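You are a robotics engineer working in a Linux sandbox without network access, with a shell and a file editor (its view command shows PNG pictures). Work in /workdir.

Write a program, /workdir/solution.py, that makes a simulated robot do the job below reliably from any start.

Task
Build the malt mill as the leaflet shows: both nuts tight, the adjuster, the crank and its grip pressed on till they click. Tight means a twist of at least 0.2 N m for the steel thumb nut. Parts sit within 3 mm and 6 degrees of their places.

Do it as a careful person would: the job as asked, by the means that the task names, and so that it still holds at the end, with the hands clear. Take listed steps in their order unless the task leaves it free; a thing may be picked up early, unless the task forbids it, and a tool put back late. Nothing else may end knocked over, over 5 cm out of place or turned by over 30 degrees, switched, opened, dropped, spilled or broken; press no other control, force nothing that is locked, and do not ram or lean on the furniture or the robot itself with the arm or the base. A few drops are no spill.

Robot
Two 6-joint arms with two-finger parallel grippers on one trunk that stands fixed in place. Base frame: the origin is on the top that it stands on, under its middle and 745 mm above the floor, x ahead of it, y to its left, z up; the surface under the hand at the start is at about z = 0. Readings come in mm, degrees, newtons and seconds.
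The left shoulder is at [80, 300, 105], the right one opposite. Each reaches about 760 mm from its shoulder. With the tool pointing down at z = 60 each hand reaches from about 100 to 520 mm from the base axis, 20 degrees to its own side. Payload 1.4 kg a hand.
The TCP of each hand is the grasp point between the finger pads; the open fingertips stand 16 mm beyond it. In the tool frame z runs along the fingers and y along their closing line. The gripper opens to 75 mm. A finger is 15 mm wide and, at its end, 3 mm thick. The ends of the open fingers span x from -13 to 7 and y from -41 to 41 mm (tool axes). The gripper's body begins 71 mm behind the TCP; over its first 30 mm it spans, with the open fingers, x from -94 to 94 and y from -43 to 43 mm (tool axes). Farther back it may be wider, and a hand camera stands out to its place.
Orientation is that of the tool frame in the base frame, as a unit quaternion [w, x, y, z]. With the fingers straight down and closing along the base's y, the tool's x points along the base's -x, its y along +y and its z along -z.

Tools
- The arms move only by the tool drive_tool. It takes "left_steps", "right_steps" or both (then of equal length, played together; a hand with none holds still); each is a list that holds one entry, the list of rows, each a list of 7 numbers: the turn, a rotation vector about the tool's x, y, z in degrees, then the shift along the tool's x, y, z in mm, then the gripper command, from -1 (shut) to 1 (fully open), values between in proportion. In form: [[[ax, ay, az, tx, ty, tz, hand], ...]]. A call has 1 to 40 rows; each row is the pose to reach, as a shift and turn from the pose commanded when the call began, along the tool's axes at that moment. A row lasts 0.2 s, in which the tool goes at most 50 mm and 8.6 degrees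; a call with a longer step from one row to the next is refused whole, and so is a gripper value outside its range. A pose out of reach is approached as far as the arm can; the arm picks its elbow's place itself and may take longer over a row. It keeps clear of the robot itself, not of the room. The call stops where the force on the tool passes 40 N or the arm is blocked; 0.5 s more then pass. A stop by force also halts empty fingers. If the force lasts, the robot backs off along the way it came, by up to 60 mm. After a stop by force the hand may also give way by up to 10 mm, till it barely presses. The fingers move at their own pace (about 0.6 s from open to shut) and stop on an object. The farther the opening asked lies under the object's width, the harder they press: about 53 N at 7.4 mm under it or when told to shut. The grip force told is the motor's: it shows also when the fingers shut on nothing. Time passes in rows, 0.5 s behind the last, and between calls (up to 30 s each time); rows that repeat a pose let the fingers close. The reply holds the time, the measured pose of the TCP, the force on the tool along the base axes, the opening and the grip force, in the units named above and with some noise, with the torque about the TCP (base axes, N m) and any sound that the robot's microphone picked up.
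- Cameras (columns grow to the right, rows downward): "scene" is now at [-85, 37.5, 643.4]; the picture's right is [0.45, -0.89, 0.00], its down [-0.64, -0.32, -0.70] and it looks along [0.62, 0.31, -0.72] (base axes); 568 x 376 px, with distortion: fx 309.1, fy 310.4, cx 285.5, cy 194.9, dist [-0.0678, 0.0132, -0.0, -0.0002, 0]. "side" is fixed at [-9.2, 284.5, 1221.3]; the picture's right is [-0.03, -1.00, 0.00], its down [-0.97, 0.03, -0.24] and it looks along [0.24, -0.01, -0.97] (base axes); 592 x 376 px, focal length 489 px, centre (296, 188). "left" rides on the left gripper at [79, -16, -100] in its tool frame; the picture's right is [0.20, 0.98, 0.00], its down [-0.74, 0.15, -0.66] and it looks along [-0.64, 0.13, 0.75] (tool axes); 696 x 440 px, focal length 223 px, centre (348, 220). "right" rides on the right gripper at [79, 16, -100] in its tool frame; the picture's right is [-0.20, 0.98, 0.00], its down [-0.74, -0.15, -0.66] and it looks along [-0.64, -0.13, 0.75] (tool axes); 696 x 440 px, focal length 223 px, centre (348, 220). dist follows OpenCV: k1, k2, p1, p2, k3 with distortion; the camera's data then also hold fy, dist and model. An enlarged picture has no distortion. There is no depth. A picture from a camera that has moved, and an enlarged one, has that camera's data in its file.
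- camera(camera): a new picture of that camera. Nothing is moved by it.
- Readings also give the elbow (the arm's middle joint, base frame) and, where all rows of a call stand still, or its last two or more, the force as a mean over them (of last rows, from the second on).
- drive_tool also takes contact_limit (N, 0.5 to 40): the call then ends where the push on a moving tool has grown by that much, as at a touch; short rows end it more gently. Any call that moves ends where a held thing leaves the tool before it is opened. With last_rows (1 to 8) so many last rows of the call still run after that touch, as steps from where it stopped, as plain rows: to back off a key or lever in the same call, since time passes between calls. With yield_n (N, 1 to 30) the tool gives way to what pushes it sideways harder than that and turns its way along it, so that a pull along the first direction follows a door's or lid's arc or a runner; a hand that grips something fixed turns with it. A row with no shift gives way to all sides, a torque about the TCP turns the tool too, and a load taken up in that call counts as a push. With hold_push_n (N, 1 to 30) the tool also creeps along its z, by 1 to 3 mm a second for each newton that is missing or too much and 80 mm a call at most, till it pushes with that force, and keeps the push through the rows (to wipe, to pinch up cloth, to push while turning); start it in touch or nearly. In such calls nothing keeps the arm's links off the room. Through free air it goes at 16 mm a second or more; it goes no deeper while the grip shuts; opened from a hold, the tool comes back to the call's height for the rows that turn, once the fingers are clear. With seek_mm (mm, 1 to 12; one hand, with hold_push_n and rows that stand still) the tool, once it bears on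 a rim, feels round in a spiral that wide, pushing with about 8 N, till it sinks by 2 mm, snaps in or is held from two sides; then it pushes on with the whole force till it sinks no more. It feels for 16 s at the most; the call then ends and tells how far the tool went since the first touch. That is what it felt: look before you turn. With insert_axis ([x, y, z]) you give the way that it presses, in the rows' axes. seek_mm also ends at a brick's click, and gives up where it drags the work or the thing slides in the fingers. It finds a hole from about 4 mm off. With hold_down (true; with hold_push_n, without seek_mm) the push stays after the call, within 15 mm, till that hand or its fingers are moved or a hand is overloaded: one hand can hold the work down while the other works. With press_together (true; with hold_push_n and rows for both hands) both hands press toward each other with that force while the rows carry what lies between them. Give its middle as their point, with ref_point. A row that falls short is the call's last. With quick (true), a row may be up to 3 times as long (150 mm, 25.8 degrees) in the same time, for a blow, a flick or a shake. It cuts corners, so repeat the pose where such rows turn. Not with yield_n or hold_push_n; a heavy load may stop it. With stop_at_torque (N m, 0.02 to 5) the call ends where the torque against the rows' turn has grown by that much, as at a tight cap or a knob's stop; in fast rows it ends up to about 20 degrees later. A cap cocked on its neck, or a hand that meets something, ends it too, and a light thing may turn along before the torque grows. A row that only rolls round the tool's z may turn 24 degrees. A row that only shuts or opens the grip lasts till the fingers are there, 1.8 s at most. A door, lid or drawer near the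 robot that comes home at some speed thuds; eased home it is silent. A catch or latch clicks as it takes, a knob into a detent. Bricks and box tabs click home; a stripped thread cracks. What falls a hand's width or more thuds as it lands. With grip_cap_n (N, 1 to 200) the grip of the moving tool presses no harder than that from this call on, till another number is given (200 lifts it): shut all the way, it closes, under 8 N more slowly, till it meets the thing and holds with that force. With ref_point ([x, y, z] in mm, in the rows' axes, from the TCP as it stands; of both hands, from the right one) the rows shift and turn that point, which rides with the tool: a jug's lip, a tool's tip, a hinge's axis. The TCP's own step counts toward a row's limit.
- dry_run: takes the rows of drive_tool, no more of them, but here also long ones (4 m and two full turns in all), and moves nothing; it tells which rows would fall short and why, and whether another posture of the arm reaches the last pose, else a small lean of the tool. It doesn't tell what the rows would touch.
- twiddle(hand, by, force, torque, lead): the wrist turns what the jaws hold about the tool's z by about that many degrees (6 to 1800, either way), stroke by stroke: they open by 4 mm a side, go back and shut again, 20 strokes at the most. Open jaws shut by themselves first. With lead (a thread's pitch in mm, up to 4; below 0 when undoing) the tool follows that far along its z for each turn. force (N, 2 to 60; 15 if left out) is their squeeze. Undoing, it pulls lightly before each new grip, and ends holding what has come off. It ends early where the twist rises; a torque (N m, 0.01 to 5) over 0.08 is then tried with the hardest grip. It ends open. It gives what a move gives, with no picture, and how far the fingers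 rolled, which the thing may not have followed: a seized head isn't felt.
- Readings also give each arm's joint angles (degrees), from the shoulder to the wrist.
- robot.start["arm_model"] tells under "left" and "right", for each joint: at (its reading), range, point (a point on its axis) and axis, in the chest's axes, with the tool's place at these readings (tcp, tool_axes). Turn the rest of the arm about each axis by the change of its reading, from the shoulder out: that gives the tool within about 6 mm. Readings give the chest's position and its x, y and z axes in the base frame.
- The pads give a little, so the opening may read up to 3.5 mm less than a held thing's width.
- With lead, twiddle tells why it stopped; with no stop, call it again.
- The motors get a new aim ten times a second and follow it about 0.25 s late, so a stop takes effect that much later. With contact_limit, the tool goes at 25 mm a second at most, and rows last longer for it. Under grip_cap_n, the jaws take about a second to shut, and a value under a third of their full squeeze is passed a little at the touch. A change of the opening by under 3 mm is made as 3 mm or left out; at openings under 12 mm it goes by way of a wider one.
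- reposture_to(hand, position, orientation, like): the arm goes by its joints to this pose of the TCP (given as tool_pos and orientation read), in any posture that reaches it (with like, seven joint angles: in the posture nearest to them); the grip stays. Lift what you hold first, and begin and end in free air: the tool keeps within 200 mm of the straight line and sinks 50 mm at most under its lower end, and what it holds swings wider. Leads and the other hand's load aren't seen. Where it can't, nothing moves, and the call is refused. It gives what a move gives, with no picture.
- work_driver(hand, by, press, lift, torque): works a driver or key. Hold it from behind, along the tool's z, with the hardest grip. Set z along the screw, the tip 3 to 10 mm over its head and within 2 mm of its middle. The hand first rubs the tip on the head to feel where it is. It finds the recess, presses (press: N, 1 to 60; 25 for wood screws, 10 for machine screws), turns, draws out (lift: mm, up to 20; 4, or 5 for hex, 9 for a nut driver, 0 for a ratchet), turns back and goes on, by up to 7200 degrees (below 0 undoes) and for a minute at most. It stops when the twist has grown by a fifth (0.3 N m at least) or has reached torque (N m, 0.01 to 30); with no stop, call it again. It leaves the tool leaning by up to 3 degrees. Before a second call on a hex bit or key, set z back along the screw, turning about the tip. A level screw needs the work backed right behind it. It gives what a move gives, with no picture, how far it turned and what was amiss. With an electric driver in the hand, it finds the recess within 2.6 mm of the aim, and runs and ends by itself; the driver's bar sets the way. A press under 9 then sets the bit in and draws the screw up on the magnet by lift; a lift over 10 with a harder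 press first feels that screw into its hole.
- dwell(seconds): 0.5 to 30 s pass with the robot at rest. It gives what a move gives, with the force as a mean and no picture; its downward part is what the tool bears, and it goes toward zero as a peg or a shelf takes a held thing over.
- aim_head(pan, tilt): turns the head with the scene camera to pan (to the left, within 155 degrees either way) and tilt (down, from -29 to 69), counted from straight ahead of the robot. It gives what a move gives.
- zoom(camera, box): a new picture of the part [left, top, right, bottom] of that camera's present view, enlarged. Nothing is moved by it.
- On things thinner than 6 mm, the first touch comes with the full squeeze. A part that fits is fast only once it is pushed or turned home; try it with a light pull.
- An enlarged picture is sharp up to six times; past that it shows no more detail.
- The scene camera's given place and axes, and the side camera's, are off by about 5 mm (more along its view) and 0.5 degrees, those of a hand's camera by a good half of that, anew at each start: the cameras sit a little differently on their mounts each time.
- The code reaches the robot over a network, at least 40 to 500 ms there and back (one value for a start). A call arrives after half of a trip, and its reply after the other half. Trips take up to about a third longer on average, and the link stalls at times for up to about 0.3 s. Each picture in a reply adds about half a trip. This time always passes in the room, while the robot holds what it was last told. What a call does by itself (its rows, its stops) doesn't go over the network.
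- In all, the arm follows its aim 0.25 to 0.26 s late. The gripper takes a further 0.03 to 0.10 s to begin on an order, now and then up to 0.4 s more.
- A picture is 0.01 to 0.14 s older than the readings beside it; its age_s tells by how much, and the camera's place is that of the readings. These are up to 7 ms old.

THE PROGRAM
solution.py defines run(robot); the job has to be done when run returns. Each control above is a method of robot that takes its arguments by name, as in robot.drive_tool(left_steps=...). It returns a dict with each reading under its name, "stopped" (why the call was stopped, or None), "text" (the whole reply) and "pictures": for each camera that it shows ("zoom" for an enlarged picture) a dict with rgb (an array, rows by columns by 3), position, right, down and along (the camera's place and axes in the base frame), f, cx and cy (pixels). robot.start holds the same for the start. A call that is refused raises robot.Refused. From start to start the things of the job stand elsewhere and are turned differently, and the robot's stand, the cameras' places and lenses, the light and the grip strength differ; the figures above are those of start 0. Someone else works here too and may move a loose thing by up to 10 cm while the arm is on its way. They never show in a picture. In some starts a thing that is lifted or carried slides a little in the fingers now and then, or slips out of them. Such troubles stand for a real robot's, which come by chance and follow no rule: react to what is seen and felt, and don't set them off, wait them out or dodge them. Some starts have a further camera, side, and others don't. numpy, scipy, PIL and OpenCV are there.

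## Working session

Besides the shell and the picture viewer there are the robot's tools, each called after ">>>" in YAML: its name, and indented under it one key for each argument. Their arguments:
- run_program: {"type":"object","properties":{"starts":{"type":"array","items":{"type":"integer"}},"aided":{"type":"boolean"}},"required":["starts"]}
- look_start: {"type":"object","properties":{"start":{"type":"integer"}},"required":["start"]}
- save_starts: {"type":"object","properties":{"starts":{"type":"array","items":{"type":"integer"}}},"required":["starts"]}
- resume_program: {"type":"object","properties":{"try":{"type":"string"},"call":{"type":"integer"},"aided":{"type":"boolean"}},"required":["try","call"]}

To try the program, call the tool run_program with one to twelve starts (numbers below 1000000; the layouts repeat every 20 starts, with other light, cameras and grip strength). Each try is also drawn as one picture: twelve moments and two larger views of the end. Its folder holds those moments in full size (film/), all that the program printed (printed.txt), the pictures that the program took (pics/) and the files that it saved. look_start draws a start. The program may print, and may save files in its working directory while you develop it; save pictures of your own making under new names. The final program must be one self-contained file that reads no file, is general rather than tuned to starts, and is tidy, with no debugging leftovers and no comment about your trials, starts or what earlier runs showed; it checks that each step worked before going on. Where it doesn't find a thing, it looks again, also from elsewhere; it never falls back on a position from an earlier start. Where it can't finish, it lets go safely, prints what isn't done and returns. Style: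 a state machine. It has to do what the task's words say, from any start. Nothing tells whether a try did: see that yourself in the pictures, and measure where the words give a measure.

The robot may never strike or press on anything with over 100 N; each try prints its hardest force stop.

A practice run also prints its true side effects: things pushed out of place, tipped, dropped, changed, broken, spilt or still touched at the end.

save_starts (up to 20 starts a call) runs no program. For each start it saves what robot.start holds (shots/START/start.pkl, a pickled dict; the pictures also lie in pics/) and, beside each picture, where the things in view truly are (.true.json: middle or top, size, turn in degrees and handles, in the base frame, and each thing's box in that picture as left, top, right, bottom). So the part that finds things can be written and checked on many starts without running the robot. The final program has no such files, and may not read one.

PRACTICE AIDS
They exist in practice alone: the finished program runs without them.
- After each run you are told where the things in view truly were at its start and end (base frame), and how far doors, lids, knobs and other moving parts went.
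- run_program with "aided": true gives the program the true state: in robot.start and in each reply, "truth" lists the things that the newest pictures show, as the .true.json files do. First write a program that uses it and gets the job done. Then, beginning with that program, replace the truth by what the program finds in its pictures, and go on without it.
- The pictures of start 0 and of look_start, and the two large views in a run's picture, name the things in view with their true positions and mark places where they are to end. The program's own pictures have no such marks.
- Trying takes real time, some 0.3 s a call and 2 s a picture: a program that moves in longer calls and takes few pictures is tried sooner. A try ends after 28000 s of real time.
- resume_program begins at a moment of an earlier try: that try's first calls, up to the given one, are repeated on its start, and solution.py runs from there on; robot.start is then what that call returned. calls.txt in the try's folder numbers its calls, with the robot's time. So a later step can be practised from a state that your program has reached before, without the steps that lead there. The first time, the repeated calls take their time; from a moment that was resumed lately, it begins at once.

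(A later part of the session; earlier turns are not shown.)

```bash
cd /workdir; ls; wc -l src/*; cat go
```

```text
dev
go
pics
runs
shots
solution.py
src
start0
    24 src/a_head.py
   181 src/b_kin.py
    59 src/c_calib.py
   136 src/d_shapes.py
   243 src/e_vision.py
   233 src/f_parts.py
   154 src/g_room.py
   135 src/h_arm.py
    65 src/i_eye.py
   292 src/j_find.py
   218 src/k_plan.py
   503 src/l_hand.py
   359 src/m_builder.py
  2602 total
#!/bin/bash
# ./go UNTIL [run:call ...]   env: CLS FIX SUB
u=$1; shift; d=""; for a in "$@"; do s=${a#*start}; d="$d ${s%%:*}:'$a',"; done
[ -n "$d" ] && st="{$d}" || st=None
printf "import sys;sys.path.insert(0,'/workdir/dev')\nimport h\ndef run(robot): h.run(robot,until=$u,state=$st${CLS:+,cls=h.$CLS}${FIX:+,fix=h.$FIX}${SUB:+,subset=$SUB})\n" > /workdir/solution.py
```

```bash
cd /workdir; cat src/l_hand.py
```

```text
# ---------------------------------------------------------------- looking closely

def spread_along(frame, deviations):
    """The covariance of a twist whose standard deviations are given along the axes of a frame."""
    axes = np.kron(np.eye(2), frame[:3, :3])
    return axes @ np.diag(np.square(deviations, dtype=float)) @ axes.T


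def refit(thing, views, spread, pivot=None):
    """The thing's pose after it is moved onto its edges in the views, about the pivot, and the support for that."""
    pivot = thing.kind.middle if pivot is None else pivot
    fit = refine(Shape().add(thing.kind.shape, -pivot), thing.frame @ shift(pivot), views, spread,
                 (1.5, 1.0, 0.6, 0.3, 0.2))
    return fit.frame @ shift(-pivot), fit.support


class Mill:
    """The base, the parts that sit on it, and how far the crank is swung off the line of the rollers."""

    def __init__(self, base):
        self.base, self.parts, self.swing = base, [], 0.0

    def seat(self, step):
        return self.swung(self.base.frame @ shift(step.seat), self.swing * (step.kind in (CRANK, GRIP)))

    def swung(self, frame, angles):
        """A pose turned about the crank's axis."""
        axis = self.base.frame @ shift(CRANK_SEAT)
        return axis @ turn(2, angles) @ inverse(axis) @ frame

    def swing_of(self, pin):
        """How far the crank is swung if its pin stands at a point."""
        return heading(apply(inverse(self.base.frame), pin) - CRANK_SEAT)

    def set_swing(self, swing):
        for part in self.parts:
            if part.kind is CRANK:
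                part.frame = self.swung(part.frame, swing - self.swing)
        self.swing = swing

    def bared(self, views):
        """The views without what the crank hides in them."""
        return [view.behind(view.blockers + [part for part in self.parts if part.kind is CRANK]) for view in views]

    def whole(self):
        shape = Shape().add(BASE.shape, np.zeros(3))
        for part in self.parts:
            if part.kind not in (CRANK, GRIP):
                shape.add(part.kind.shape, apply(inverse(self.base.frame), part.frame[:3, 3]))
        return Thing(Kind("mill", shape), self.base.frame)

    def move_to(self, frame):
        move = level([*frame[:2, 3], heading(frame[:3, 0])]) @ inverse(self.base.frame)
        for thing in (self.base, *self.parts):
            thing.frame = move @ thing.frame

    def search(self, view):
        """Finds the mill in a wide view, where it may have been pushed by a hand's width."""
        shape, frame = self.whole().kind.shape, self.base.frame
        leads = [frame] + leads_among(shape, [displaced(frame, 112, 4, [yaw]) for yaw in range(-36, 37, 4)], [view], 4)[:3]
        fits = [refine(shape, lead, [view], [0.3, 0.3, 3, 5, 5, 1], (4, 2.5, 1.5, 1, 0.6)) for lead in leads]
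        log("search", [10 * fit.support for fit in fits], views=[view], things=[Thing(Kind("mill", shape), max(fits, key=lambda fit: fit.support).frame)])
        self.move_to(max(fits, key=lambda fit: fit.support).frame)

    def locate(self, views):
        """Corrects the mill's place by views that show much of it, and returns how it lies off that in them."""
        whole, views = self.whole(), self.bared(views)
        whole.frame = best_of(whole.kind.shape, displaced(whole.frame, 5, 1, (-3, -1.5, 0, 1.5, 3)), views[:1], 1.5)[0]
        frame, support = refit(whole, views, [0.3, 0.3, 1, 2, 2, 1], 40 * UP)
        log("mill", support, offset_from(frame, self.base.frame), views=views, things=[Thing(whole.kind, frame)])
        if support < 0.2:
            raise Trouble("the mill is not where it was")
        self.move_to(frame)
        return frame @ inverse(self.base.frame)

    def offset(self, views):
        """How the mill lies off its place, by the little that the calibration misses in the posture of the views."""
        whole = self.whole()
        frame, support = refit(whole, self.bared(views), [0.15, 0.15, 0.25, 0.7, 0.7, 0.7], 60 * UP)
        log("offset", support, offset_from(frame, self.base.frame), views=views, things=[Thing(whole.kind, frame)])
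        return frame @ inverse(self.base.frame), support

    def find_crank(self, view):
        """Finds in a view from above which way the crank points; says if it is on its shaft at all."""
        def fitted(frame, spread):
            views = [view.behind([Thing(GRIP, frame @ shift(CRANK_PIN))])]
            return refit(Thing(CRANK, frame), views, spread, 28 * UP)

        seat = self.base.frame @ shift(CRANK_SEAT)
        groups = [raised(seat @ turn(2, yaw + np.arange(-7, 8)), (0, 5, 14)) for yaw in range(0, 360, 15)]
        fits = [fitted(lead, [1, 2, 1, 2, 2, 2]) for lead in leads_among(CRANK.shape, groups, [view], 2)[:4]]
        frame, support = max(fits, key=lambda fit: fit[1])
        log("top", [10 * fit[1] for fit in fits], offset_from(frame, seat), views=[view], things=[Thing(CRANK, frame)])
        if support < 0.45:
            return False
        found = inverse(seat) @ frame
        self.set_swing(heading(found[:3, 0]))
        fix = self.locate([view.behind([Thing(CRANK, frame), Thing(GRIP, frame @ shift(CRANK_PIN))])])
        centred = fix @ self.base.frame @ shift(CRANK_SEAT + found[2, 3] * UP) @ pose(found[:3, :3])
        frame = inverse(fix) @ fitted(centred, [0.5, 0.5, 1, 0.5, 0.5, 1.5])[0]
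        self.set_swing(self.swing_of(apply(frame, CRANK_PIN)))
        log("swing", self.swing, offset_from(frame, self.base.frame @ shift(CRANK_SEAT)))
        return True


# ---------------------------------------------------------------- the skills of the hand

# Where a part that catches is tried next: along and across the camera's line of sight.
PECKS = (0, 0), (0, 0), (0, 0), (1.3, 0), (-1.3, 0), (0, 1.3), (0, -1.3), (2.6, 0), (-2.6, 0), (0, 0), (4, 0), (-4, 0)
THREAD_PITCH, MILL_HEIGHT = 1.25, 265.0


class Hand:
    """Takes, carries and fits parts, guided by its camera."""

    def __init__(self, arm):
        self.arm, self.room, self.grasp = arm, arm.room, None
        self.drift = np.zeros(3)  # how far off its known place the thing at the fingers is seen in this posture

    def carried(self):
        """The held part, where it is in the room."""
        return Thing(self.room.held.kind, self.arm.tool @ self.room.held.frame)

    def look(self, points):
        return take_view(self.arm, points)

    def look_from(self, points, distances, tilts, apart_from=(), above=0.0, along=(0, 0, 0)):
        """Goes to a near viewpoint with a free sight and takes a picture of the points.

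        It is best unlike those of some views, and along a direction; the hand stays above a height.
        """
        middle = points.mean(0)
        for leeway in (0, 15, 45):
            postures, ways = viewpoints(self.room, points, (distances[0], distances[1] + 3 * leeway),
                                        (max(tilts[0] - leeway, 0), min(tilts[1] + leeway, 80)), self.arm.width, above)
            if len(postures) > (leeway < 45) * 5:
                break
        else:
            raise Trouble("no place to look from")
        costs = effort(postures, self.arm.target) - 900 * np.abs(ways @ along)
        sights = middle + ways[:, None] * np.arange(10, 150, 10)[:, None]
        for view in apart_from:
            costs += 12 * np.maximum(35 - angle_between(ways, view.camera[:3, 3] - middle), 0)
        for thing in self.room.things:
            if not thing.is_block and thing.distance(middle) > 0:
                costs += 80 * np.sum(thing.distance(sights) < 6, 1)
        self.arm.travel(postures[costs.argmin()])
        return self.look(points)

    def follow(self, path, fastest=10.0):
        self.arm.glide(path, np.full(len(path), FAR), fastest)

    def back_off(self):
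        self.follow(self.room.way_out(self.room.calibration.tool(self.arm.target), self.arm.width))

    def come_in(self, tool, opening):
        """Goes to a tight pose of the tool by its best straight way in."""
        path = self.room.way_out(tool, opening)
        self.arm.travel(path[-1], opening)
        self.follow(path[::-1], 6)

    def study(self, part, above):
        """Looks at a resting part from two sides; returns what it turns out to be, and a view of its surroundings."""
        distances = np.add((120, 170), 0.9 * above or part.kind.shape.size / 3)
        points, others = part.surround(18), self.room.without(part)
        views = [self.look_from(points, distances, (0, 25), above=above)]
        wide = self.look(part.surround(60))
        blind_hole = part.frame[:3, 2] * [1, 1, 0] * (part.kind in (GRIP, ADJUSTER))
        views.append(self.look_from(points, distances, (30, 50), views, above, blind_hole))
        views = [view.among(others, part) for view in views]
        leads = ranked(glance(guess.dropped(others), views, 16) for guess in [part] + twins(part))
        find = ranked(identify(lead.thing.dropped(others), views, others) for lead in leads[:2])[0]
        log("study", part.kind.name, find.thing.kind.name, find.score, offset_from(find.thing.frame, part.frame), views=views, things=[find.thing])
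        return find, wide

    def sight(self, part, expected):
        """Takes one more picture of a resting part and corrects its pose, which may have changed a little."""
        views = [self.look(part.surround(8)).among(self.room.things, part)]
        if views[0].shows(part.skin()).mean() < 0.35:
            return
        tilt = 2 if abs(expected[2, 2]) < 0.99 else 0.3
        frame, support = refit(Thing(part.kind, expected), views, [tilt / 2, tilt / 2, 1, 0.8, 0.8, 0.6])
        moved = best_of(part.kind.shape, displaced(expected, 7, 1, (-4, 0, 4)), views, 1)[0]
        other = refit(Thing(part.kind, moved), views, [tilt, tilt, 3, 2, 2, 0.6])
        if other[1] > support + 0.08:
            frame, support = other
        log("sight", part.kind.name, support, other[1], offset_from(frame, expected), views=views, things=[Thing(part.kind, frame)])
        part.frame = frame
        if support < 0.22 or length(offset_from(frame, expected)[3:]) > 4.5:
            raise Trouble(f"the {part.kind.name} is not where it was")

    def close_in(self, part, plan):
        """Puts the open fingers around a part, looking at it on the way."""
        arm, room = self.arm, self.room
        part.frame = plan.source
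        path = room.way_out(part.frame @ plan.grasp.frame, plan.opening)
        away = room.calibration.tool(path[-1])[:3, 3] - room.calibration.tool(path[0])[:3, 3]
        arm.travel(path[-1], plan.opening)
        self.sight(part, plan.source)
        for share in (0.55, 0, 0):
            arm.slide(shift(share * away) @ part.frame @ plan.grasp.frame, 6)
            arm.settle()
            self.sight(part, plan.source)
            miss = length(apply(part.frame @ plan.grasp.frame - arm.tool, PAD_POINTS[1]))
            if miss < 2:
                break
        log("miss", miss, arm.lag(), arm.width)
        self.drift = apply(part.frame - plan.source, part.kind.middle)
        if miss > (3.2 if part.kind.is_small else 5):
            raise Trouble(f"the fingers do not get around the {part.kind.name}")

    def clasp(self, part, plan):
        """Grasps a part as planned."""
        arm, room, self.grasp = self.arm, self.room, plan.grasp
        self.close_in(part, plan)
        held = inverse(arm.tool) @ part.frame
        arm.set_jaws(SHUT)
        log("shut", arm.width, arm.reply["left_finger_force"], arm.lag())
        self.check_hold()
        room.things.remove(part)
        room.held = Thing(part.kind, shift([0, -apply(held @ plan.grasp.frame, PAD_POINTS[1])[1], 0]) @ held)

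    def take(self, part, plan):
        """Grasps a part as planned and lifts it."""
        arm = self.arm
        self.clasp(part, plan)
        arm.play([arm.target] * 2, self.weight())
        if plan.rise > LIFT:
            arm.slide(shift(plan.rise * UP) @ arm.tool, 6)
        for _ in range(5):  # a heavy part may turn in the fingers for as long as its far end stays down
            self.back_off()
            log("lifted", arm.lag(), arm.reply["left_wrist_force"])
            if self.sight_held() < 7:
                break

    def weight(self):
        held = self.room.held
        return Load(-held.kind.weight * UP, apply(held.frame, held.kind.centre)) if held else Load()

    def is_holding(self):
        return self.grasp.width - 4.5 < self.arm.width < self.grasp.width + 2

    def check_hold(self):
        if not self.is_holding():
            raise Trouble("the fingers do not hold the part")

    def sight_held(self, views=()):
        """Corrects the pose of the part between the fingers, and returns how far it has slid or turned there, in mm.

        A picture tells little of a slide along its line of sight, so that takes more evidence.
        """
        self.check_hold()
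        views = views or [self.look(self.carried().surround(6))]
        part, tool, held, pad = self.carried(), views[-1].tool, self.room.held.frame, PAD_POINTS[1]
        views, pivot = [view.among(self.room.things, part) for view in views], apply(inverse(held), pad)
        shape = part.kind.shape

        def slipped(angles, depths):
            angle, aside, deep = grid(angles, np.arange(-8, 9), depths)
            return tool @ shift(pad + np.outer(aside, ASIDE) + np.outer(deep, DEEP)) @ turn(1, angle) @ shift(-pad) @ held

        def merit(fit):
            slide = abs(apply(fit[0] - part.frame, pivot) @ tool[:3, :3] @ DEEP)
            return fit[1] - (fit is not fits[0]) * (0.04 + 0.02 * slide + 0.003 * length(offset_from(fit[0], part.frame)[:3]))

        fits, angles = [refit(part, views, spread_along(tool, [1, 2, 1, 0.7, 0.7, 0.7]), pivot)], np.arange(-8, 8, 90 / shape.size)
        searches = [([0], [-16, 0, 16]), (np.arange(-6, 7, 3), [-16, 0, 16])] + [([0], np.arange(-80, 81, 16))] * (fits[0][1] < 0.25)
        for depths, middles in searches:
            lead = leads_among(shape, [slipped(middle + angles, depths) for middle in middles], views[:1], 1.2)[0]
            fits.append(refit(Thing(part.kind, lead), views, spread_along(tool, [2, 4, 2, 2.5, 0.7, 2.5]), pivot))
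        frame, support = max(fits, key=merit)
        log("held", "/".join("%.2f" % fit[1] for fit in fits), offset_from(inverse(tool) @ frame, held), self.arm.width, views=views, things=[Thing(part.kind, frame)])
        if support < 0.15:
            raise Trouble(f"the {part.kind.name} is not to be seen between the fingers")
        self.room.held.frame = inverse(tool) @ frame
        return length(apply(frame - part.frame, shape.corners)).max()

    def plan_for(self, spots):
        """How the part, as it is held now, is left on the first of the spots that allows it."""
        grasp = replace(self.grasp, frame=inverse(self.room.held.frame))
        for spot, slack in itertools.product(spots, (5, 2)):
            (cost,), (target,) = hardships(self.room, spot, [grasp], self.room.things, slack)
            if np.isfinite(cost):
                return Plan(cost, grasp, grasp.width + 2 * slack, None, target, spot)
        raise Trouble("the part cannot be left there as it is held")

    def bring(self, plan, height):
        """Carries the held part to a height over its spot; returns the plan, made anew if the part has slid."""
        arm, room, path = self.arm, self.room, None
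        for _ in range(4):
            slip = to_twist(room.held.frame @ plan.grasp.frame)
            if length(slip[:3]) > 6 or length(slip[3:]) > 3.5:
                plan = self.plan_for([plan.spot])
                log("replanned", slip, plan.cost)
            elif path is not None:
                break
            path = room.way_out(plan.spot.lift(height) @ plan.target @ inverse(room.held.frame), arm.width)
            arm.travel(path[-1])
            self.sight_held()
        arm.slide(plan.spot.lift(height) @ plan.target @ inverse(room.held.frame), 6)
        return plan

    def line_up(self, mill, step):
        """Looks at the held part and at the mouth of its seat; returns how the mill and that mouth lie off."""
        mouth = apply(mill.seat(step), step.entry * UP)
        views = [self.look(np.concatenate([around(mouth, 50), self.carried().corners()])), self.look(around(mouth, 22))]
        self.sight_held(views)
        views = [view.behind([self.carried()]) for view in views]
        (fix, support), sway = mill.offset(views), np.zeros(3)
        for host in mill.parts:
            if host.kind is step.loose_host:
                views = [view.behind(view.blockers + [part for part in mill.parts if part is not host]) for view in views]
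                spread = [0.5] * 6 if host.kind is CRANK else [0.5, 0.5] + [0.05] * 4
                frame, support = refit(Thing(host.kind, fix @ host.frame), views, spread, 8 * UP)
                sway = apply(frame @ inverse(host.frame) - fix, mouth) * [1, 1, 0]
                log("sway", support, sway, views=views[1:], things=[Thing(host.kind, frame)])
        if support < 0.1:
            raise Trouble(f"the seat of the {step.kind.name} is not where it was")
        self.drift = apply(fix, mouth) - mouth + sway
        return fix, sway

    def insert(self, mill, step, plan):
        """Lines the held part up over its seat by sight and lowers it, trying around where it catches."""
        arm, room = self.arm, self.room
        fix, sway, trim, height = np.eye(4), np.zeros(3), np.zeros(3), step.entry + 4

        def tool_at(height):
            aside = peck - trim + sway * np.clip((height - 9) / 18, 0, 1)
            return shift(aside) @ fix @ plan.spot.lift(height - step.drop) @ plan.target @ inverse(room.held.frame)

        def go(*heights):
            """Goes through the heights and tells how far off the last the part has ended."""
            arm.play(room.calibration.solve(np.array([tool_at(height) for height in heights + heights[-1:]])))
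            self.check_hold()
            log("go", heights[-1], peck, trim, arm.lag(room.held.frame[:3, 3]) - trim, arm.push, arm.clicks)
            return arm.lag(room.held.frame[:3, 3]) - trim

        for attempt, (along, across) in enumerate(PECKS):
            if attempt in (0, 2, 9):
                fix, sway = self.line_up(mill, step)
            peck = apply(turn(2, heading(arm.tool[:3, :3] @ DEEP)), [along, across, 0])
            for _ in range(3):
                off = go(height + 2, height + 2, height + 0.5, height - 1)
                trim[:2] += 0.7 * off[:2]
                if length(off[:2]) < 0.7:
                    break
            aim, idle, behind, floor = height - 1, arm.push, off[2], step.slack - 8
            while aim > floor and length(off[:2]) < 4 and off[2] - behind < (5.5 if arm.push < idle + 3.5 else 2.5):
                below = [mouth for mouth in (step.entry, *step.catches, floor + 5) if mouth < aim + 5]
                last, aim = aim, max(aim - np.clip(aim - max(below, default=0) - 2, 5, 15), floor)
                off = go(*np.linspace(last, aim, 5)[1:])
            engaged = 0.75 * min((step.entry, *step.catches))
            if aim + off[2] < max(step.slack, engaged * (attempt > 1)) and length(off[:2]) < 5:
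                return
            height = step.entry + 4
            if length(off[:2]) < 4 and attempt + 1 < len(PECKS):
                height = min(aim + off[2] + 4, height)
            go(*np.linspace(aim, height, int((height - aim) / 4) + 3)[1:])
        raise Trouble(f"the {step.kind.name} does not go in")

    def press(self, force, point, depth):
        """Presses down at a point of the tool, harder and harder till it clicks or slips, and lets up again."""
        arm, clicks = self.arm, self.arm.clicks
        arm.target = arm.joints
        for push in np.linspace(0, force, int(force / 5) + 2)[1:]:
            arm.play([arm.target] * 3, Load(push * UP, point))
            log("press", push, arm.lag(point), arm.reply["left_wrist_force"], arm.clicks)
            if arm.clicks > clicks or max(-arm.lag(point)[2] - depth + 3, length(arm.lag(point)[:2])) > 7 + 0.2 * push:
                break
        arm.target = arm.joints
        arm.play([arm.target] * 4, self.weight())

    def straighten(self, mill):
        """Swings the crank by its held grip onto the line of the rollers, or as far as the arm can follow."""
        arm, room = self.arm, self.room
        others = [thing for thing in room.things if thing.kind is not CRANK]
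        self.sight_held()
        for _ in range(7):
            mill.set_swing(mill.swing_of(self.carried().middle() - self.drift))
            angles = np.linspace(0, -0.8 * mill.swing, 20)
            joints, costs = strain(room.calibration, mill.swung(room.calibration.tool(arm.target), angles))
            free = np.argmin(np.r_[np.isfinite(costs) & (room.gaps(joints, arm.width + 10, things=others).min(1) > 2), False])
            log("straighten", mill.swing, free, self.drift, arm.lag(), arm.reply["left_wrist_force"])
            if abs(mill.swing) < 0.3 or free < 2:
                break
            self.follow(joints[:free], 4)

    def sight_crank(self, mill):
        """Looks from above which way the crank points; says if it is on its shaft at all."""
        points, views = patch(apply(mill.base.frame, CRANK_SEAT), 125), []
        for _ in range(2):
            views.append(self.look_from(points, (210, 270), (0, 15), views, MILL_HEIGHT))
            if mill.find_crank(views[-1]):
                return True
        return False

    def poke(self, part, force, depth):
        """Presses on top of a part with the shut fingertips."""
        tool = plan_poke(self.room, apply(part.frame @ spins(60 if part.kind.is_round else 180), part.kind.crown))
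        self.come_in(shift(6 * UP) @ tool, SHUT)
        self.arm.settle(FINGERTIP)
        self.arm.slide(shift(-2 * UP) @ tool, 3)
        self.press(force, FINGERTIP, depth)
        self.back_off()

    def release(self, opening):
        """Lets go of the held part, first only just, so that it comes to rest; returns the part."""
        arm, part = self.arm, self.carried()
        arm.target, arm.bias = arm.joints, np.zeros(6)
        self.room.held = None
        self.room.things.append(part)
        arm.play([arm.target] * 8, Load(), min(self.grasp.width + 2.5, opening))
        arm.set_jaws(opening)
        return part

    def put_down(self, plan):
        """Sets the held part on the mat and returns it."""
        plan = self.bring(plan, 3)
        self.arm.slide(shift(-2 * UP) @ plan.target @ inverse(self.room.held.frame), 2)
        log("down", self.arm.lag(), self.arm.push)
        return self.release(plan.opening)

    def gauge(self, mill, step, least_support):
        """Looks at a seat from the side, and from further sides if in doubt; returns the part as it is there, or None."""
        part, views, swings = Thing(step.kind, mill.seat(step)), [], step.kind in (CRANK, GRIP)
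        found = None
        for _ in range(3):
            pair = [self.look_from(np.r_[around(part.middle(), 55), part.corners()], (150, 220), (45, 70), views),
                    self.look(np.r_[part.surround(8), part.surround(8) + 12 * UP])]
            bare = [view.behind([part]) for view in pair]
            fix = mill.offset(bare)[0] if views or swings else mill.locate(bare)
            part.frame = seat = mill.seat(step)
            views += [view.moved(inverse(fix)).behind([mill.base] + mill.parts) for view in pair]
            guesses = seat @ turn(1, np.arange(-1, 7.0)) if step.kind is CRANK else displaced(seat, 1.5, 1.5)
            groups = np.array_split(raised(guesses, np.arange(-2, min(step.entry, 44), 0.5)), 5)
            lead = Thing(step.kind, leads_among(step.kind.shape, groups, views[1::2], 0.8)[0])
            frame, support = refit(lead, views[1::2], [1, 1, 1, 0.7, 0.7, 1.5])
            log("gauge", step.kind.name, support, offset_from(frame, seat), views=views[-1:], things=[Thing(step.kind, frame)])
            if support > least_support:
                found = Thing(step.kind, frame)
                if len(views) > 2 or (frame - seat)[2, 3] < SEATED:
                    break
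        return found

    def screw(self, mill, step, nut):
        """Turns a nut down its thread, stroke by stroke and looking how far it has got, till it is tight."""
        arm, room, seat, fix = self.arm, self.room, mill.seat(step), np.eye(4)
        grasp, first, last = plan_strokes(room, nut, seat)
        height, axis = max((nut.frame - seat)[2, 3], 0), apply(inverse(grasp.frame), NUT.centre)
        log("strokes", first, last, describe(seat @ turn(2, first) @ grasp.frame), height)

        def tools(angles):
            """The poses of the tool at some angles of the stroke, following the thread."""
            heights = np.maximum(height + THREAD_PITCH * (np.asarray(angles) - first) / 360, 0)
            return fix @ seat @ shift(np.outer(heights, UP)) @ turn(2, angles) @ grasp.frame

        def swing_to(start, end, pace, **changes):
            angles = np.r_[np.linspace(start, end, int(abs(end - start) / pace) + 2)[1:], end]
            arm.play(room.calibration.solve(tools(angles)), **changes)

        def tighten():
            """Makes a slow stroke, and returns the highest twist that has lasted."""
            angle, twists, peak = first, [0.0, 0.0], 0.0
            while angle > last and peak < AMPLY_TIGHT:
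                start, angle = angle, max(angle - (3.5 if twists[-1] > 0.08 else 7), last)
                swing_to(start, angle, 2)
                twists.append(arm.twist)
                peak = max(peak, np.mean(twists[-3:]))
            log("tight", peak, " ".join("%.2f" % twist for twist in twists[2:]))
            swing_to(angle, max(angle - 35, last), 3)
            return peak

        self.come_in(tools([first])[0], STROKE_OPENING)
        resists, peaks = False, [0.0, 0.0]
        for stroke in range(int(4000 / (first - last))):
            if stroke % 3 == 0:
                views = [self.look(around(nut.middle(), 45)), self.look(nut.surround(12))]
                fix = mill.offset([view.behind([nut]) for view in views])[0]
                views, heights = [views[1].behind([mill.base] + mill.parts)], np.arange(-1, height + 3, 0.25)
                frame, agreement = best_of(NUT.shape, fix @ seat @ shift(np.outer(heights, UP)), views, 0.7)
                log("nut", agreement, height, (frame - fix @ seat)[2, 3], views=views, things=[Thing(NUT, frame)])
                height = (frame - fix @ seat)[2, 3] if agreement > 0.2 else height
                swing_to(first, first, 1)
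            arm.settle(axis)
            arm.set_jaws(SHUT)
            if abs(arm.width - grasp.width + 1) > 4:
                raise Trouble("the fingers do not hold the nut")
            arm.play([arm.target] * 2, Load(step.push * UP, axis))
            if resists:
                peaks.append(tighten())
            else:
                swing_to(first, last, 7)
            log("stroke", stroke, height, arm.twist, arm.reply["left_wrist_force"], arm.lag(axis), arm.width, arm.reply["left_finger_force"])
            height = max(height + THREAD_PITCH * (last - first) / 360, 0)
            resists, nut.frame = arm.twist > 0.15 or height < 0.2, seat @ shift(height * UP)
            arm.target, arm.bias = arm.joints, np.zeros(6)
            arm.set_jaws(STROKE_OPENING, Load())
            if peaks[-1] >= AMPLY_TIGHT or min(peaks[-2:]) >= TIGHT:
                return
            swing_to(last, first, 14, quick=True)
        raise Trouble("the nut does not get tight")
```

```bash
cd /workdir; cat src/m_builder.py
```

```text
# ---------------------------------------------------------------- the job

WORKPLACES = (340, 310, 30), (340, 160, 30), (340, 460, 30), (220, 310, 30)
UNKNOWN_HEIGHT = 170.0  # no loose part stands higher
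PATIENCE = 8  # how often one step may go wrong


class State(Enum):
    CALIBRATE = auto()
    SURVEY = auto()
    INSPECT = auto()
    GRASP = auto()
    PUT_DOWN = auto()
    INSERT = auto()
    SEAT = auto()
    CHECK = auto()
    SCREW = auto()
    PRESS = auto()
    RECOVER = auto()
    REGAIN = auto()
    PARK = auto()
    DONE = auto()


@dataclass
class Progress:
    """How far the present step has got."""
    part: Thing = None
    plan: Plan = None
    placed: bool = False
    fast: bool = False
    efforts: int = 0
    failures: int = 0
    surveys: int = 0
    lost_at: np.ndarray = None


class Builder:
    """The state machine: each state is a method that does its work and returns the next state."""

    def __init__(self, robot):
        self.room = Room()
        self.arm = Arm(robot, self.room)
        self.hand = Hand(self.arm)
        self.state, self.done, self.now = State.CALIBRATE, 0, Progress()
        self.mill = self.bench = None

    @property
    def step(self):
        return LEAFLET[self.done]

    @property
    def loose(self):
        return [thing for thing in self.room.things if thing.kind in PARTS and thing not in self.mill.parts]

    @property
    def missing(self):
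        """The kinds of the parts that are still needed and whose places are not known."""
        needed, known = Counter(step.kind for step in LEAFLET[self.done:]), Counter(part.kind for part in self.loose)
        return list((needed - known).elements())

    def arrange(self, loose):
        """Sets up the room with these loose parts in it."""
        fixed = [self.mill.base, self.bench] + surroundings(self.bench.frame, loose) + TRUNK
        self.room.things = fixed + self.mill.parts + loose

    def advance(self):
        try:
            self.state = getattr(self, self.state.name.lower())()
        except (Trouble, ValueError) as trouble:
            log("TROUBLE", self.done, self.state.name, repr(trouble), "" if isinstance(trouble, Trouble) else traceback.format_exc())
            self.now.failures += 1
            self.state = State.RECOVER if self.now.failures <= PATIENCE else State.PARK
            print(f"step {self.done + 1}: {trouble}")

    def calibrate(self):
        """Finds the mill's base and learns from pictures of it where the hand truly is."""
        arm, room, hand = self.arm, self.room, self.hand
        room.things = [block((100, -250, 0), (700, 950, UNKNOWN_HEIGHT)), block((580, -450, 0), (780, 1050, 600))] + TRUNK
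        arm.reset()
        if not self.now.failures:
            arm.glide(np.linspace(arm.target, arm.target + [0, -13, -7, -2, 0, 0], 10), np.full(10, 20.0), jaws=SHUT)
        for place in np.array(WORKPLACES, float):
            view = hand.look_from(patch(place, 200), (380, 430), (0, 12))
            base = spot_base(view, place)
            if base is not None:
                break
        else:
            raise Trouble("the base is not to be seen")
        sightings = [(view.stance, inverse(view.camera) @ base)]
        room.calibration, base = calibrate(sightings)
        arm.target = arm.joints
        outline = np.r_[np.stack(grid((-112, 0, 112), (-68, 68), [-20]), 1), np.stack(grid((-75, 75), (-15, 15), [128]), 1)]
        postures, chosen = viewpoints(room, apply(base, outline), (240, 330), (0, 45), SHUT)[0], [arm.target]
        postures = postures[postures[:, 1] > -36]
        for _ in range(11):
            chosen.append(postures[np.min([length((postures - c) * [1, 1, 1, 1, 1, 0.6]) for c in chosen], 0).argmax()])
        del chosen[0]
        while chosen:
            arm.travel(chosen.pop(effort(np.array(chosen), arm.target).argmin()))
            view = hand.look(apply(base, outline))
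            fit = sight_base(view, base, 36 if len(sightings) < 5 else 9)
            if fit.support > 0.45:
                sightings.append((view.stance, inverse(view.camera) @ fit.frame))
                room.calibration, base = calibrate(sightings)
                arm.target = arm.joints
        log("cal", np.array([sighting_miss(s, room.calibration, base) for s in sightings]), room.calibration.errors[0])
        sightings = [sighting for sighting in sightings if sighting_miss(sighting, room.calibration, base) < 5]
        if len(sightings) < 9:
            raise Trouble("the base was not seen well enough")
        room.calibration, base = calibrate(sightings)
        arm.target = arm.joints
        self.mill, self.bench = Mill(Thing(BASE, base)), Thing(BENCH, base @ BENCH_FROM_BASE)
        self.arrange([])
        return State.SURVEY

    def survey(self):
        """Looks for the missing parts, around the place where one was lost or else everywhere."""
        room, bench, now, near, spent = self.room, self.bench, self.now, self.now.lost_at, []
        if near is None:
            places = np.array([apply(bench.frame, (x, y, 20)) for row, y in enumerate(np.linspace(-370, 420, 6))
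                               for x in (-195, -35, 120)[::(-1) ** row]])
            places += room.random.normal(0, [20, 20, 0]) * bool(now.surveys)
            area, floors = bench.frame[:3, 3] + [[-330, -490, 0], [250, 530, 0]], (0, MAT_TOP, 26)
        else:
            places = apply(spins(72), [70, 0, 0]) + [*near[:2], 20]
            area, floors = near + [[-190], [190]], (0, MAT_TOP, 28, 42, 144)
        self.arm.set_jaws(SHUT)
        views = [self.hand.look_from(patch(place, 125), (290, 350), (0, 10), above=UNKNOWN_HEIGHT + 20) for place in places]
        if near is None:
            bench.frame = refine(BENCH.shape, bench.frame, views, [0.01, 0.01, 0.5, 3, 3, 0.01], (4, 2.5, 1.5, 1, 0.6)).frame
            now.surveys += 1
            self.arrange(self.loose if self.missing and now.surveys % 4 else [])
        now.part = now.lost_at = None
        LOG.get("views", lambda *a: 0)(views)
        for patience in (3, 6, 12):
            if self.missing:
                finds = find_parts(self.missing, Sweep(views, *area, room.things, floors), spent, patience)
                self.arrange(self.loose + [find.thing for find in finds])
                log("found", [(find.thing.kind.name, round(find.score, 2), find.thing.middle().round().tolist()) for find in finds].__repr__())
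                doubtful = [find.thing for find in finds if find.score < 0.95 or not find.thing.kind.is_small]
                spent += [part for part in doubtful if not self.confirm(part, UNKNOWN_HEIGHT)]
        log("missing", [kind.name for kind in self.missing].__repr__())
        urgent = self.step.kind in self.missing or self.missing and not self.done
        if urgent and (near is not None or now.surveys % 3):
            return State.SURVEY
        if all(part.kind is not self.step.kind for part in self.loose):
            raise Trouble(f"no {self.step.kind.name} is to be found")
        return State.INSPECT

    def confirm(self, part, above=0.0):
        """Corrects a part and those near it by a close look, or forgets it; says if it is there."""
        find, wide = self.hand.study(part, above)
        kind = find.thing.kind
        there = find.score > (0.6 if kind.is_small else 0.55)
        if there:
            part.frame = find.thing.frame
            rivals = [other for other in self.loose if other.kind is kind and kind is not part.kind]
            for rival in rivals:
                rival.kind = part.kind
            if rivals or kind in self.missing:
                part.kind = kind
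        for other in self.loose:
            views = [wide.among(self.room.things, other)]
            if other is not part and other.is_near(part, 45) and views[0].shows(other.skin()).mean() > 0.8:
                find = home_in(other, views, self.room.without(other))
                log("near", other.kind.name, find.score, offset_from(find.thing.frame, other.frame))
                other.frame = find.thing.frame if find.score > 0.6 else other.frame
        self.arrange([other for other in self.loose if there or other is not part])
        return there

    def inspect(self):
        """Picks a part for the present step and takes a close look at it."""
        now, parts = self.now, [part for part in self.loose if part.kind is self.step.kind]
        if now.part not in self.loose:
            if not parts:
                return State.SURVEY
            now.part = max(parts, key=lambda part: part.frame[2, 2])
        kind = now.part.kind
        if not self.confirm(now.part):
            now.lost_at = now.part.middle()
            raise Trouble(f"the {kind.name} is gone from its place")
        if now.part.kind is not kind:
            now.part = None
            raise Trouble(f"this is not the {kind.name}")
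        return State.GRASP

    def grasp(self):
        """Takes the part for the mill, or for the mat if it must be grasped anew or only lies in the way."""
        now, part, room = self.now, self.now.part, self.room
        rise = self.rise_of(part)
        if self.step.kind is CRANK:
            self.mill.set_swing(0.0)
        goals = goals_of(self.step, self.mill.seat(self.step)) if part.kind is self.step.kind else []
        plans = (plan_move(room, self.bench, part, spot, rise) for spot in goals or [anywhere(room, self.bench, part)])
        now.plan = next(filter(None, plans), None)
        if not now.plan:
            others = [other for other in self.loose if other.is_near(part, 40) or other.kind is part.kind]
            now.part = room.random.choice([other for other in others if other is not part] or [part])
            raise Trouble(f"no way to grasp the {part.kind.name}")
        log("PLAN", self.done, part.kind.name, now.plan.cost, now.plan.grasp.width, now.plan.opening, describe(now.plan.source @ now.plan.grasp.frame), describe(now.plan.target @ now.plan.grasp.frame), now.plan.spot in goals, now.plan.spot.leans)
        self.hand.take(part, now.plan)
        return State.INSERT if now.plan.spot in goals else State.PUT_DOWN

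    def height_on_seat(self, part):
        """How far a part lies above the seat of the present step; None if it is not on its way onto that."""
        offset = apply(inverse(self.mill.seat(self.step)), part.middle()) - part.kind.middle
        engaged = part.kind is self.step.kind and length(offset[:2]) < 6 and -7 < offset[2] < self.step.entry + 1
        return offset[2] if engaged else None

    def rise_of(self, part):
        """How far a part has to be lifted to come free, which is farther where it is caught over its seat."""
        height = self.height_on_seat(part)
        return LIFT if height is None else max(self.step.entry + 5 - height, LIFT)

    def put_down(self):
        part = self.hand.put_down(self.now.plan)
        self.now.part, self.now.efforts = part if part.kind is self.step.kind else None, self.now.efforts + 1
        self.hand.back_off()
        if self.now.efforts > 6:
            raise Trouble(f"the {part.kind.name} does not get into a grasp that fits")
        return State.INSPECT

    def insert(self):
        now, step, clicks = self.now, self.step, self.arm.clicks
        now.plan = self.hand.bring(now.plan, step.entry + 4 - step.drop)
        self.hand.insert(self.mill, step, now.plan)
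        now.placed, now.efforts, now.fast = True, 0, step.clicks and self.arm.clicks > clicks
        return State.SEAT

    def seat(self):
        """Presses the held part home and lets go of it."""
        now, step, hand, clicks = self.now, self.step, self.hand, self.arm.clicks
        if not now.fast:
            hand.press(step.push, self.room.held.frame[:3, 3], step.slack)
            now.fast = step.clicks and self.arm.clicks > clicks
        if not now.fast and (hand.carried().frame - self.mill.seat(step))[2, 3] < -9:
            now.placed = False
            raise Trouble(f"the {step.kind.name} meets no seat")
        if step.kind is GRIP:
            hand.straighten(self.mill)
        now.part = hand.release(now.plan.opening)
        hand.back_off()
        return State.CHECK

    def check(self):
        """Looks whether the part sits in its place, and goes on to the next step only if it does."""
        now, step, mill, found, swing = self.now, self.step, self.mill, None, self.mill.swing
        if step.kind not in (CRANK, GRIP) or self.hand.sight_crank(mill):
            if now.placed:
                now.part.frame = mill.swung(now.part.frame, mill.swing - swing)
            found = self.hand.gauge(mill, step, 0.15 if step.kind is CRANK else 0.22 if now.fast else 0.3)
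        seat = mill.seat(step)
        self.arrange([part for part in self.loose if part is not now.part] + [found] * bool(found))
        now.part, now.placed = found, bool(found)
        if not found:
            now.lost_at = seat[:3, 3]
            return State.SURVEY
        height, askew = (found.frame - seat)[2, 3], abs(mill.swing) * (step.kind is GRIP)
        if step.kind is GRIP and height < step.slack:
            found.frame = seat @ shift(height * UP)
        unfastened = (step.clicks or step.kind is NUT) and not now.fast
        amiss = height > (2 if now.fast else 1) * SEATED
        if unfastened and step.kind is NUT or now.efforts < 2 and (unfastened or amiss) or now.efforts < 4 and askew > STRAIGHT:
            now.efforts += 1
            return State.SCREW if step.kind is NUT else State.PRESS
        if height > (1 if unfastened else 2) * SEATED:
            now.placed, now.efforts = now.fast, 0
            raise Trouble(f"the {step.kind.name} does not go down")
        if askew > 1.5 * STRAIGHT:
            now.efforts = 0
            raise Trouble("the crank does not stay in line")
        found.frame = seat
        mill.parts.append(found)
        log("DONE", self.done, step.kind.name, height, self.arm.reply["time_s"])
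        self.done, self.now, self.room.dislike = self.done + 1, Progress(), np.zeros((3, 3))
        return State.INSPECT if self.done < len(LEAFLET) else State.PARK

    def screw(self):
        self.hand.screw(self.mill, self.step, self.now.part)
        self.now.fast = True
        self.hand.back_off()
        return State.CHECK

    def press(self):
        """Presses once more on a part that is not home: with the fingertips, or, as the grip sways, holding it."""
        now, step, clicks = self.now, self.step, self.arm.clicks
        if step.kind is GRIP:
            now.plan = plan_hold(self.room, now.part, step.push)
            self.hand.clasp(now.part, now.plan)
            return State.SEAT
        self.hand.poke(now.part, CLICK_PUSH if step.clicks else 15, (now.part.frame - self.mill.seat(step))[2, 3])
        now.fast |= step.clicks and self.arm.clicks > clicks
        return State.CHECK

    def recover(self):
        """Frees the hand after something went wrong: a held part is left on its seat or put on the mat."""
        now, arm, room, hand = self.now, self.arm, self.room, self.hand
        if not self.mill:
            return State.CALIBRATE
        arm.load, room.dislike = hand.weight(), room.random.normal(0, 2, (3, 3))
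        arm.target, arm.bias = arm.joints, np.zeros(6)
        if arm.reply["stopped"]:
            with suppress(Trouble):
                arm.reset()
        if room.held:
            part = hand.carried()
            height = self.height_on_seat(part)
            on_seat = now.placed or height is not None and height < self.step.entry
            if not hand.is_holding():
                room.held, now.part, now.placed, now.lost_at = None, part, on_seat, None if on_seat else part.middle()
                room.things += [part] * int(on_seat)
            elif on_seat:
                now.part, now.placed = hand.release(hand.grasp.width + 5), True
            else:
                hand.back_off()
                now.part = hand.put_down(hand.plan_for([anywhere(room, self.bench, part)] + anyhow(room, self.bench, part)))
        elif arm.jaws == SHUT and arm.width > 3:
            arm.set_jaws(min(arm.width + 7, OPEN), Load())
        arm.play([arm.target], Load())
        hand.back_off()
        return State.REGAIN

    def regain(self):
        """Makes sure of the mill's place and takes up the step again."""
        now, mill, hand = self.now, self.mill, self.hand
        mill.search(hand.look_from(patch(mill.base.frame[:3, 3], 200), (360, 420), (10, 35), above=UNKNOWN_HEIGHT))
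        if self.step.kind is GRIP and not now.placed and not hand.sight_crank(mill):
            raise Trouble("the crank is not to be seen on its shaft")
        mill.locate([hand.look_from(mill.whole().surround(10), (230, 300), (25, 50))])
        if now.placed or self.step.kind in self.missing and now.failures % 4 == 0:
            return State.CHECK
        return State.SURVEY if now.lost_at is not None or now.failures % 3 == 0 else State.INSPECT

    def park(self):
        """Lets go of what is still held, takes the hand well clear and says what is not done."""
        arm, room, hand = self.arm, self.room, self.hand
        with suppress(Trouble, ValueError):
            arm.reset()
            if room.held:
                arm.slide(shift(hand.carried().dropped(room.things).middle() - hand.carried().middle()) @ arm.tool, 5)
        with suppress(Trouble, ValueError):
            if room.held or arm.jaws == SHUT and arm.width > 3:
                room.held = None
                arm.set_jaws(min(arm.width + 8, OPEN), Load())
            if self.mill:
                hand.back_off()
                hand.look_from(self.mill.whole().surround(40), (330, 400), (10, 45), above=250)
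        undone = [step.kind.name for step in LEAFLET[self.done:]]
        print("Not done: " + ", ".join(undone) if undone else "The mill is built.")
        return State.DONE


def run(robot):
    builder = Builder(robot)
    while builder.state is not State.DONE:
        builder.advance()
```

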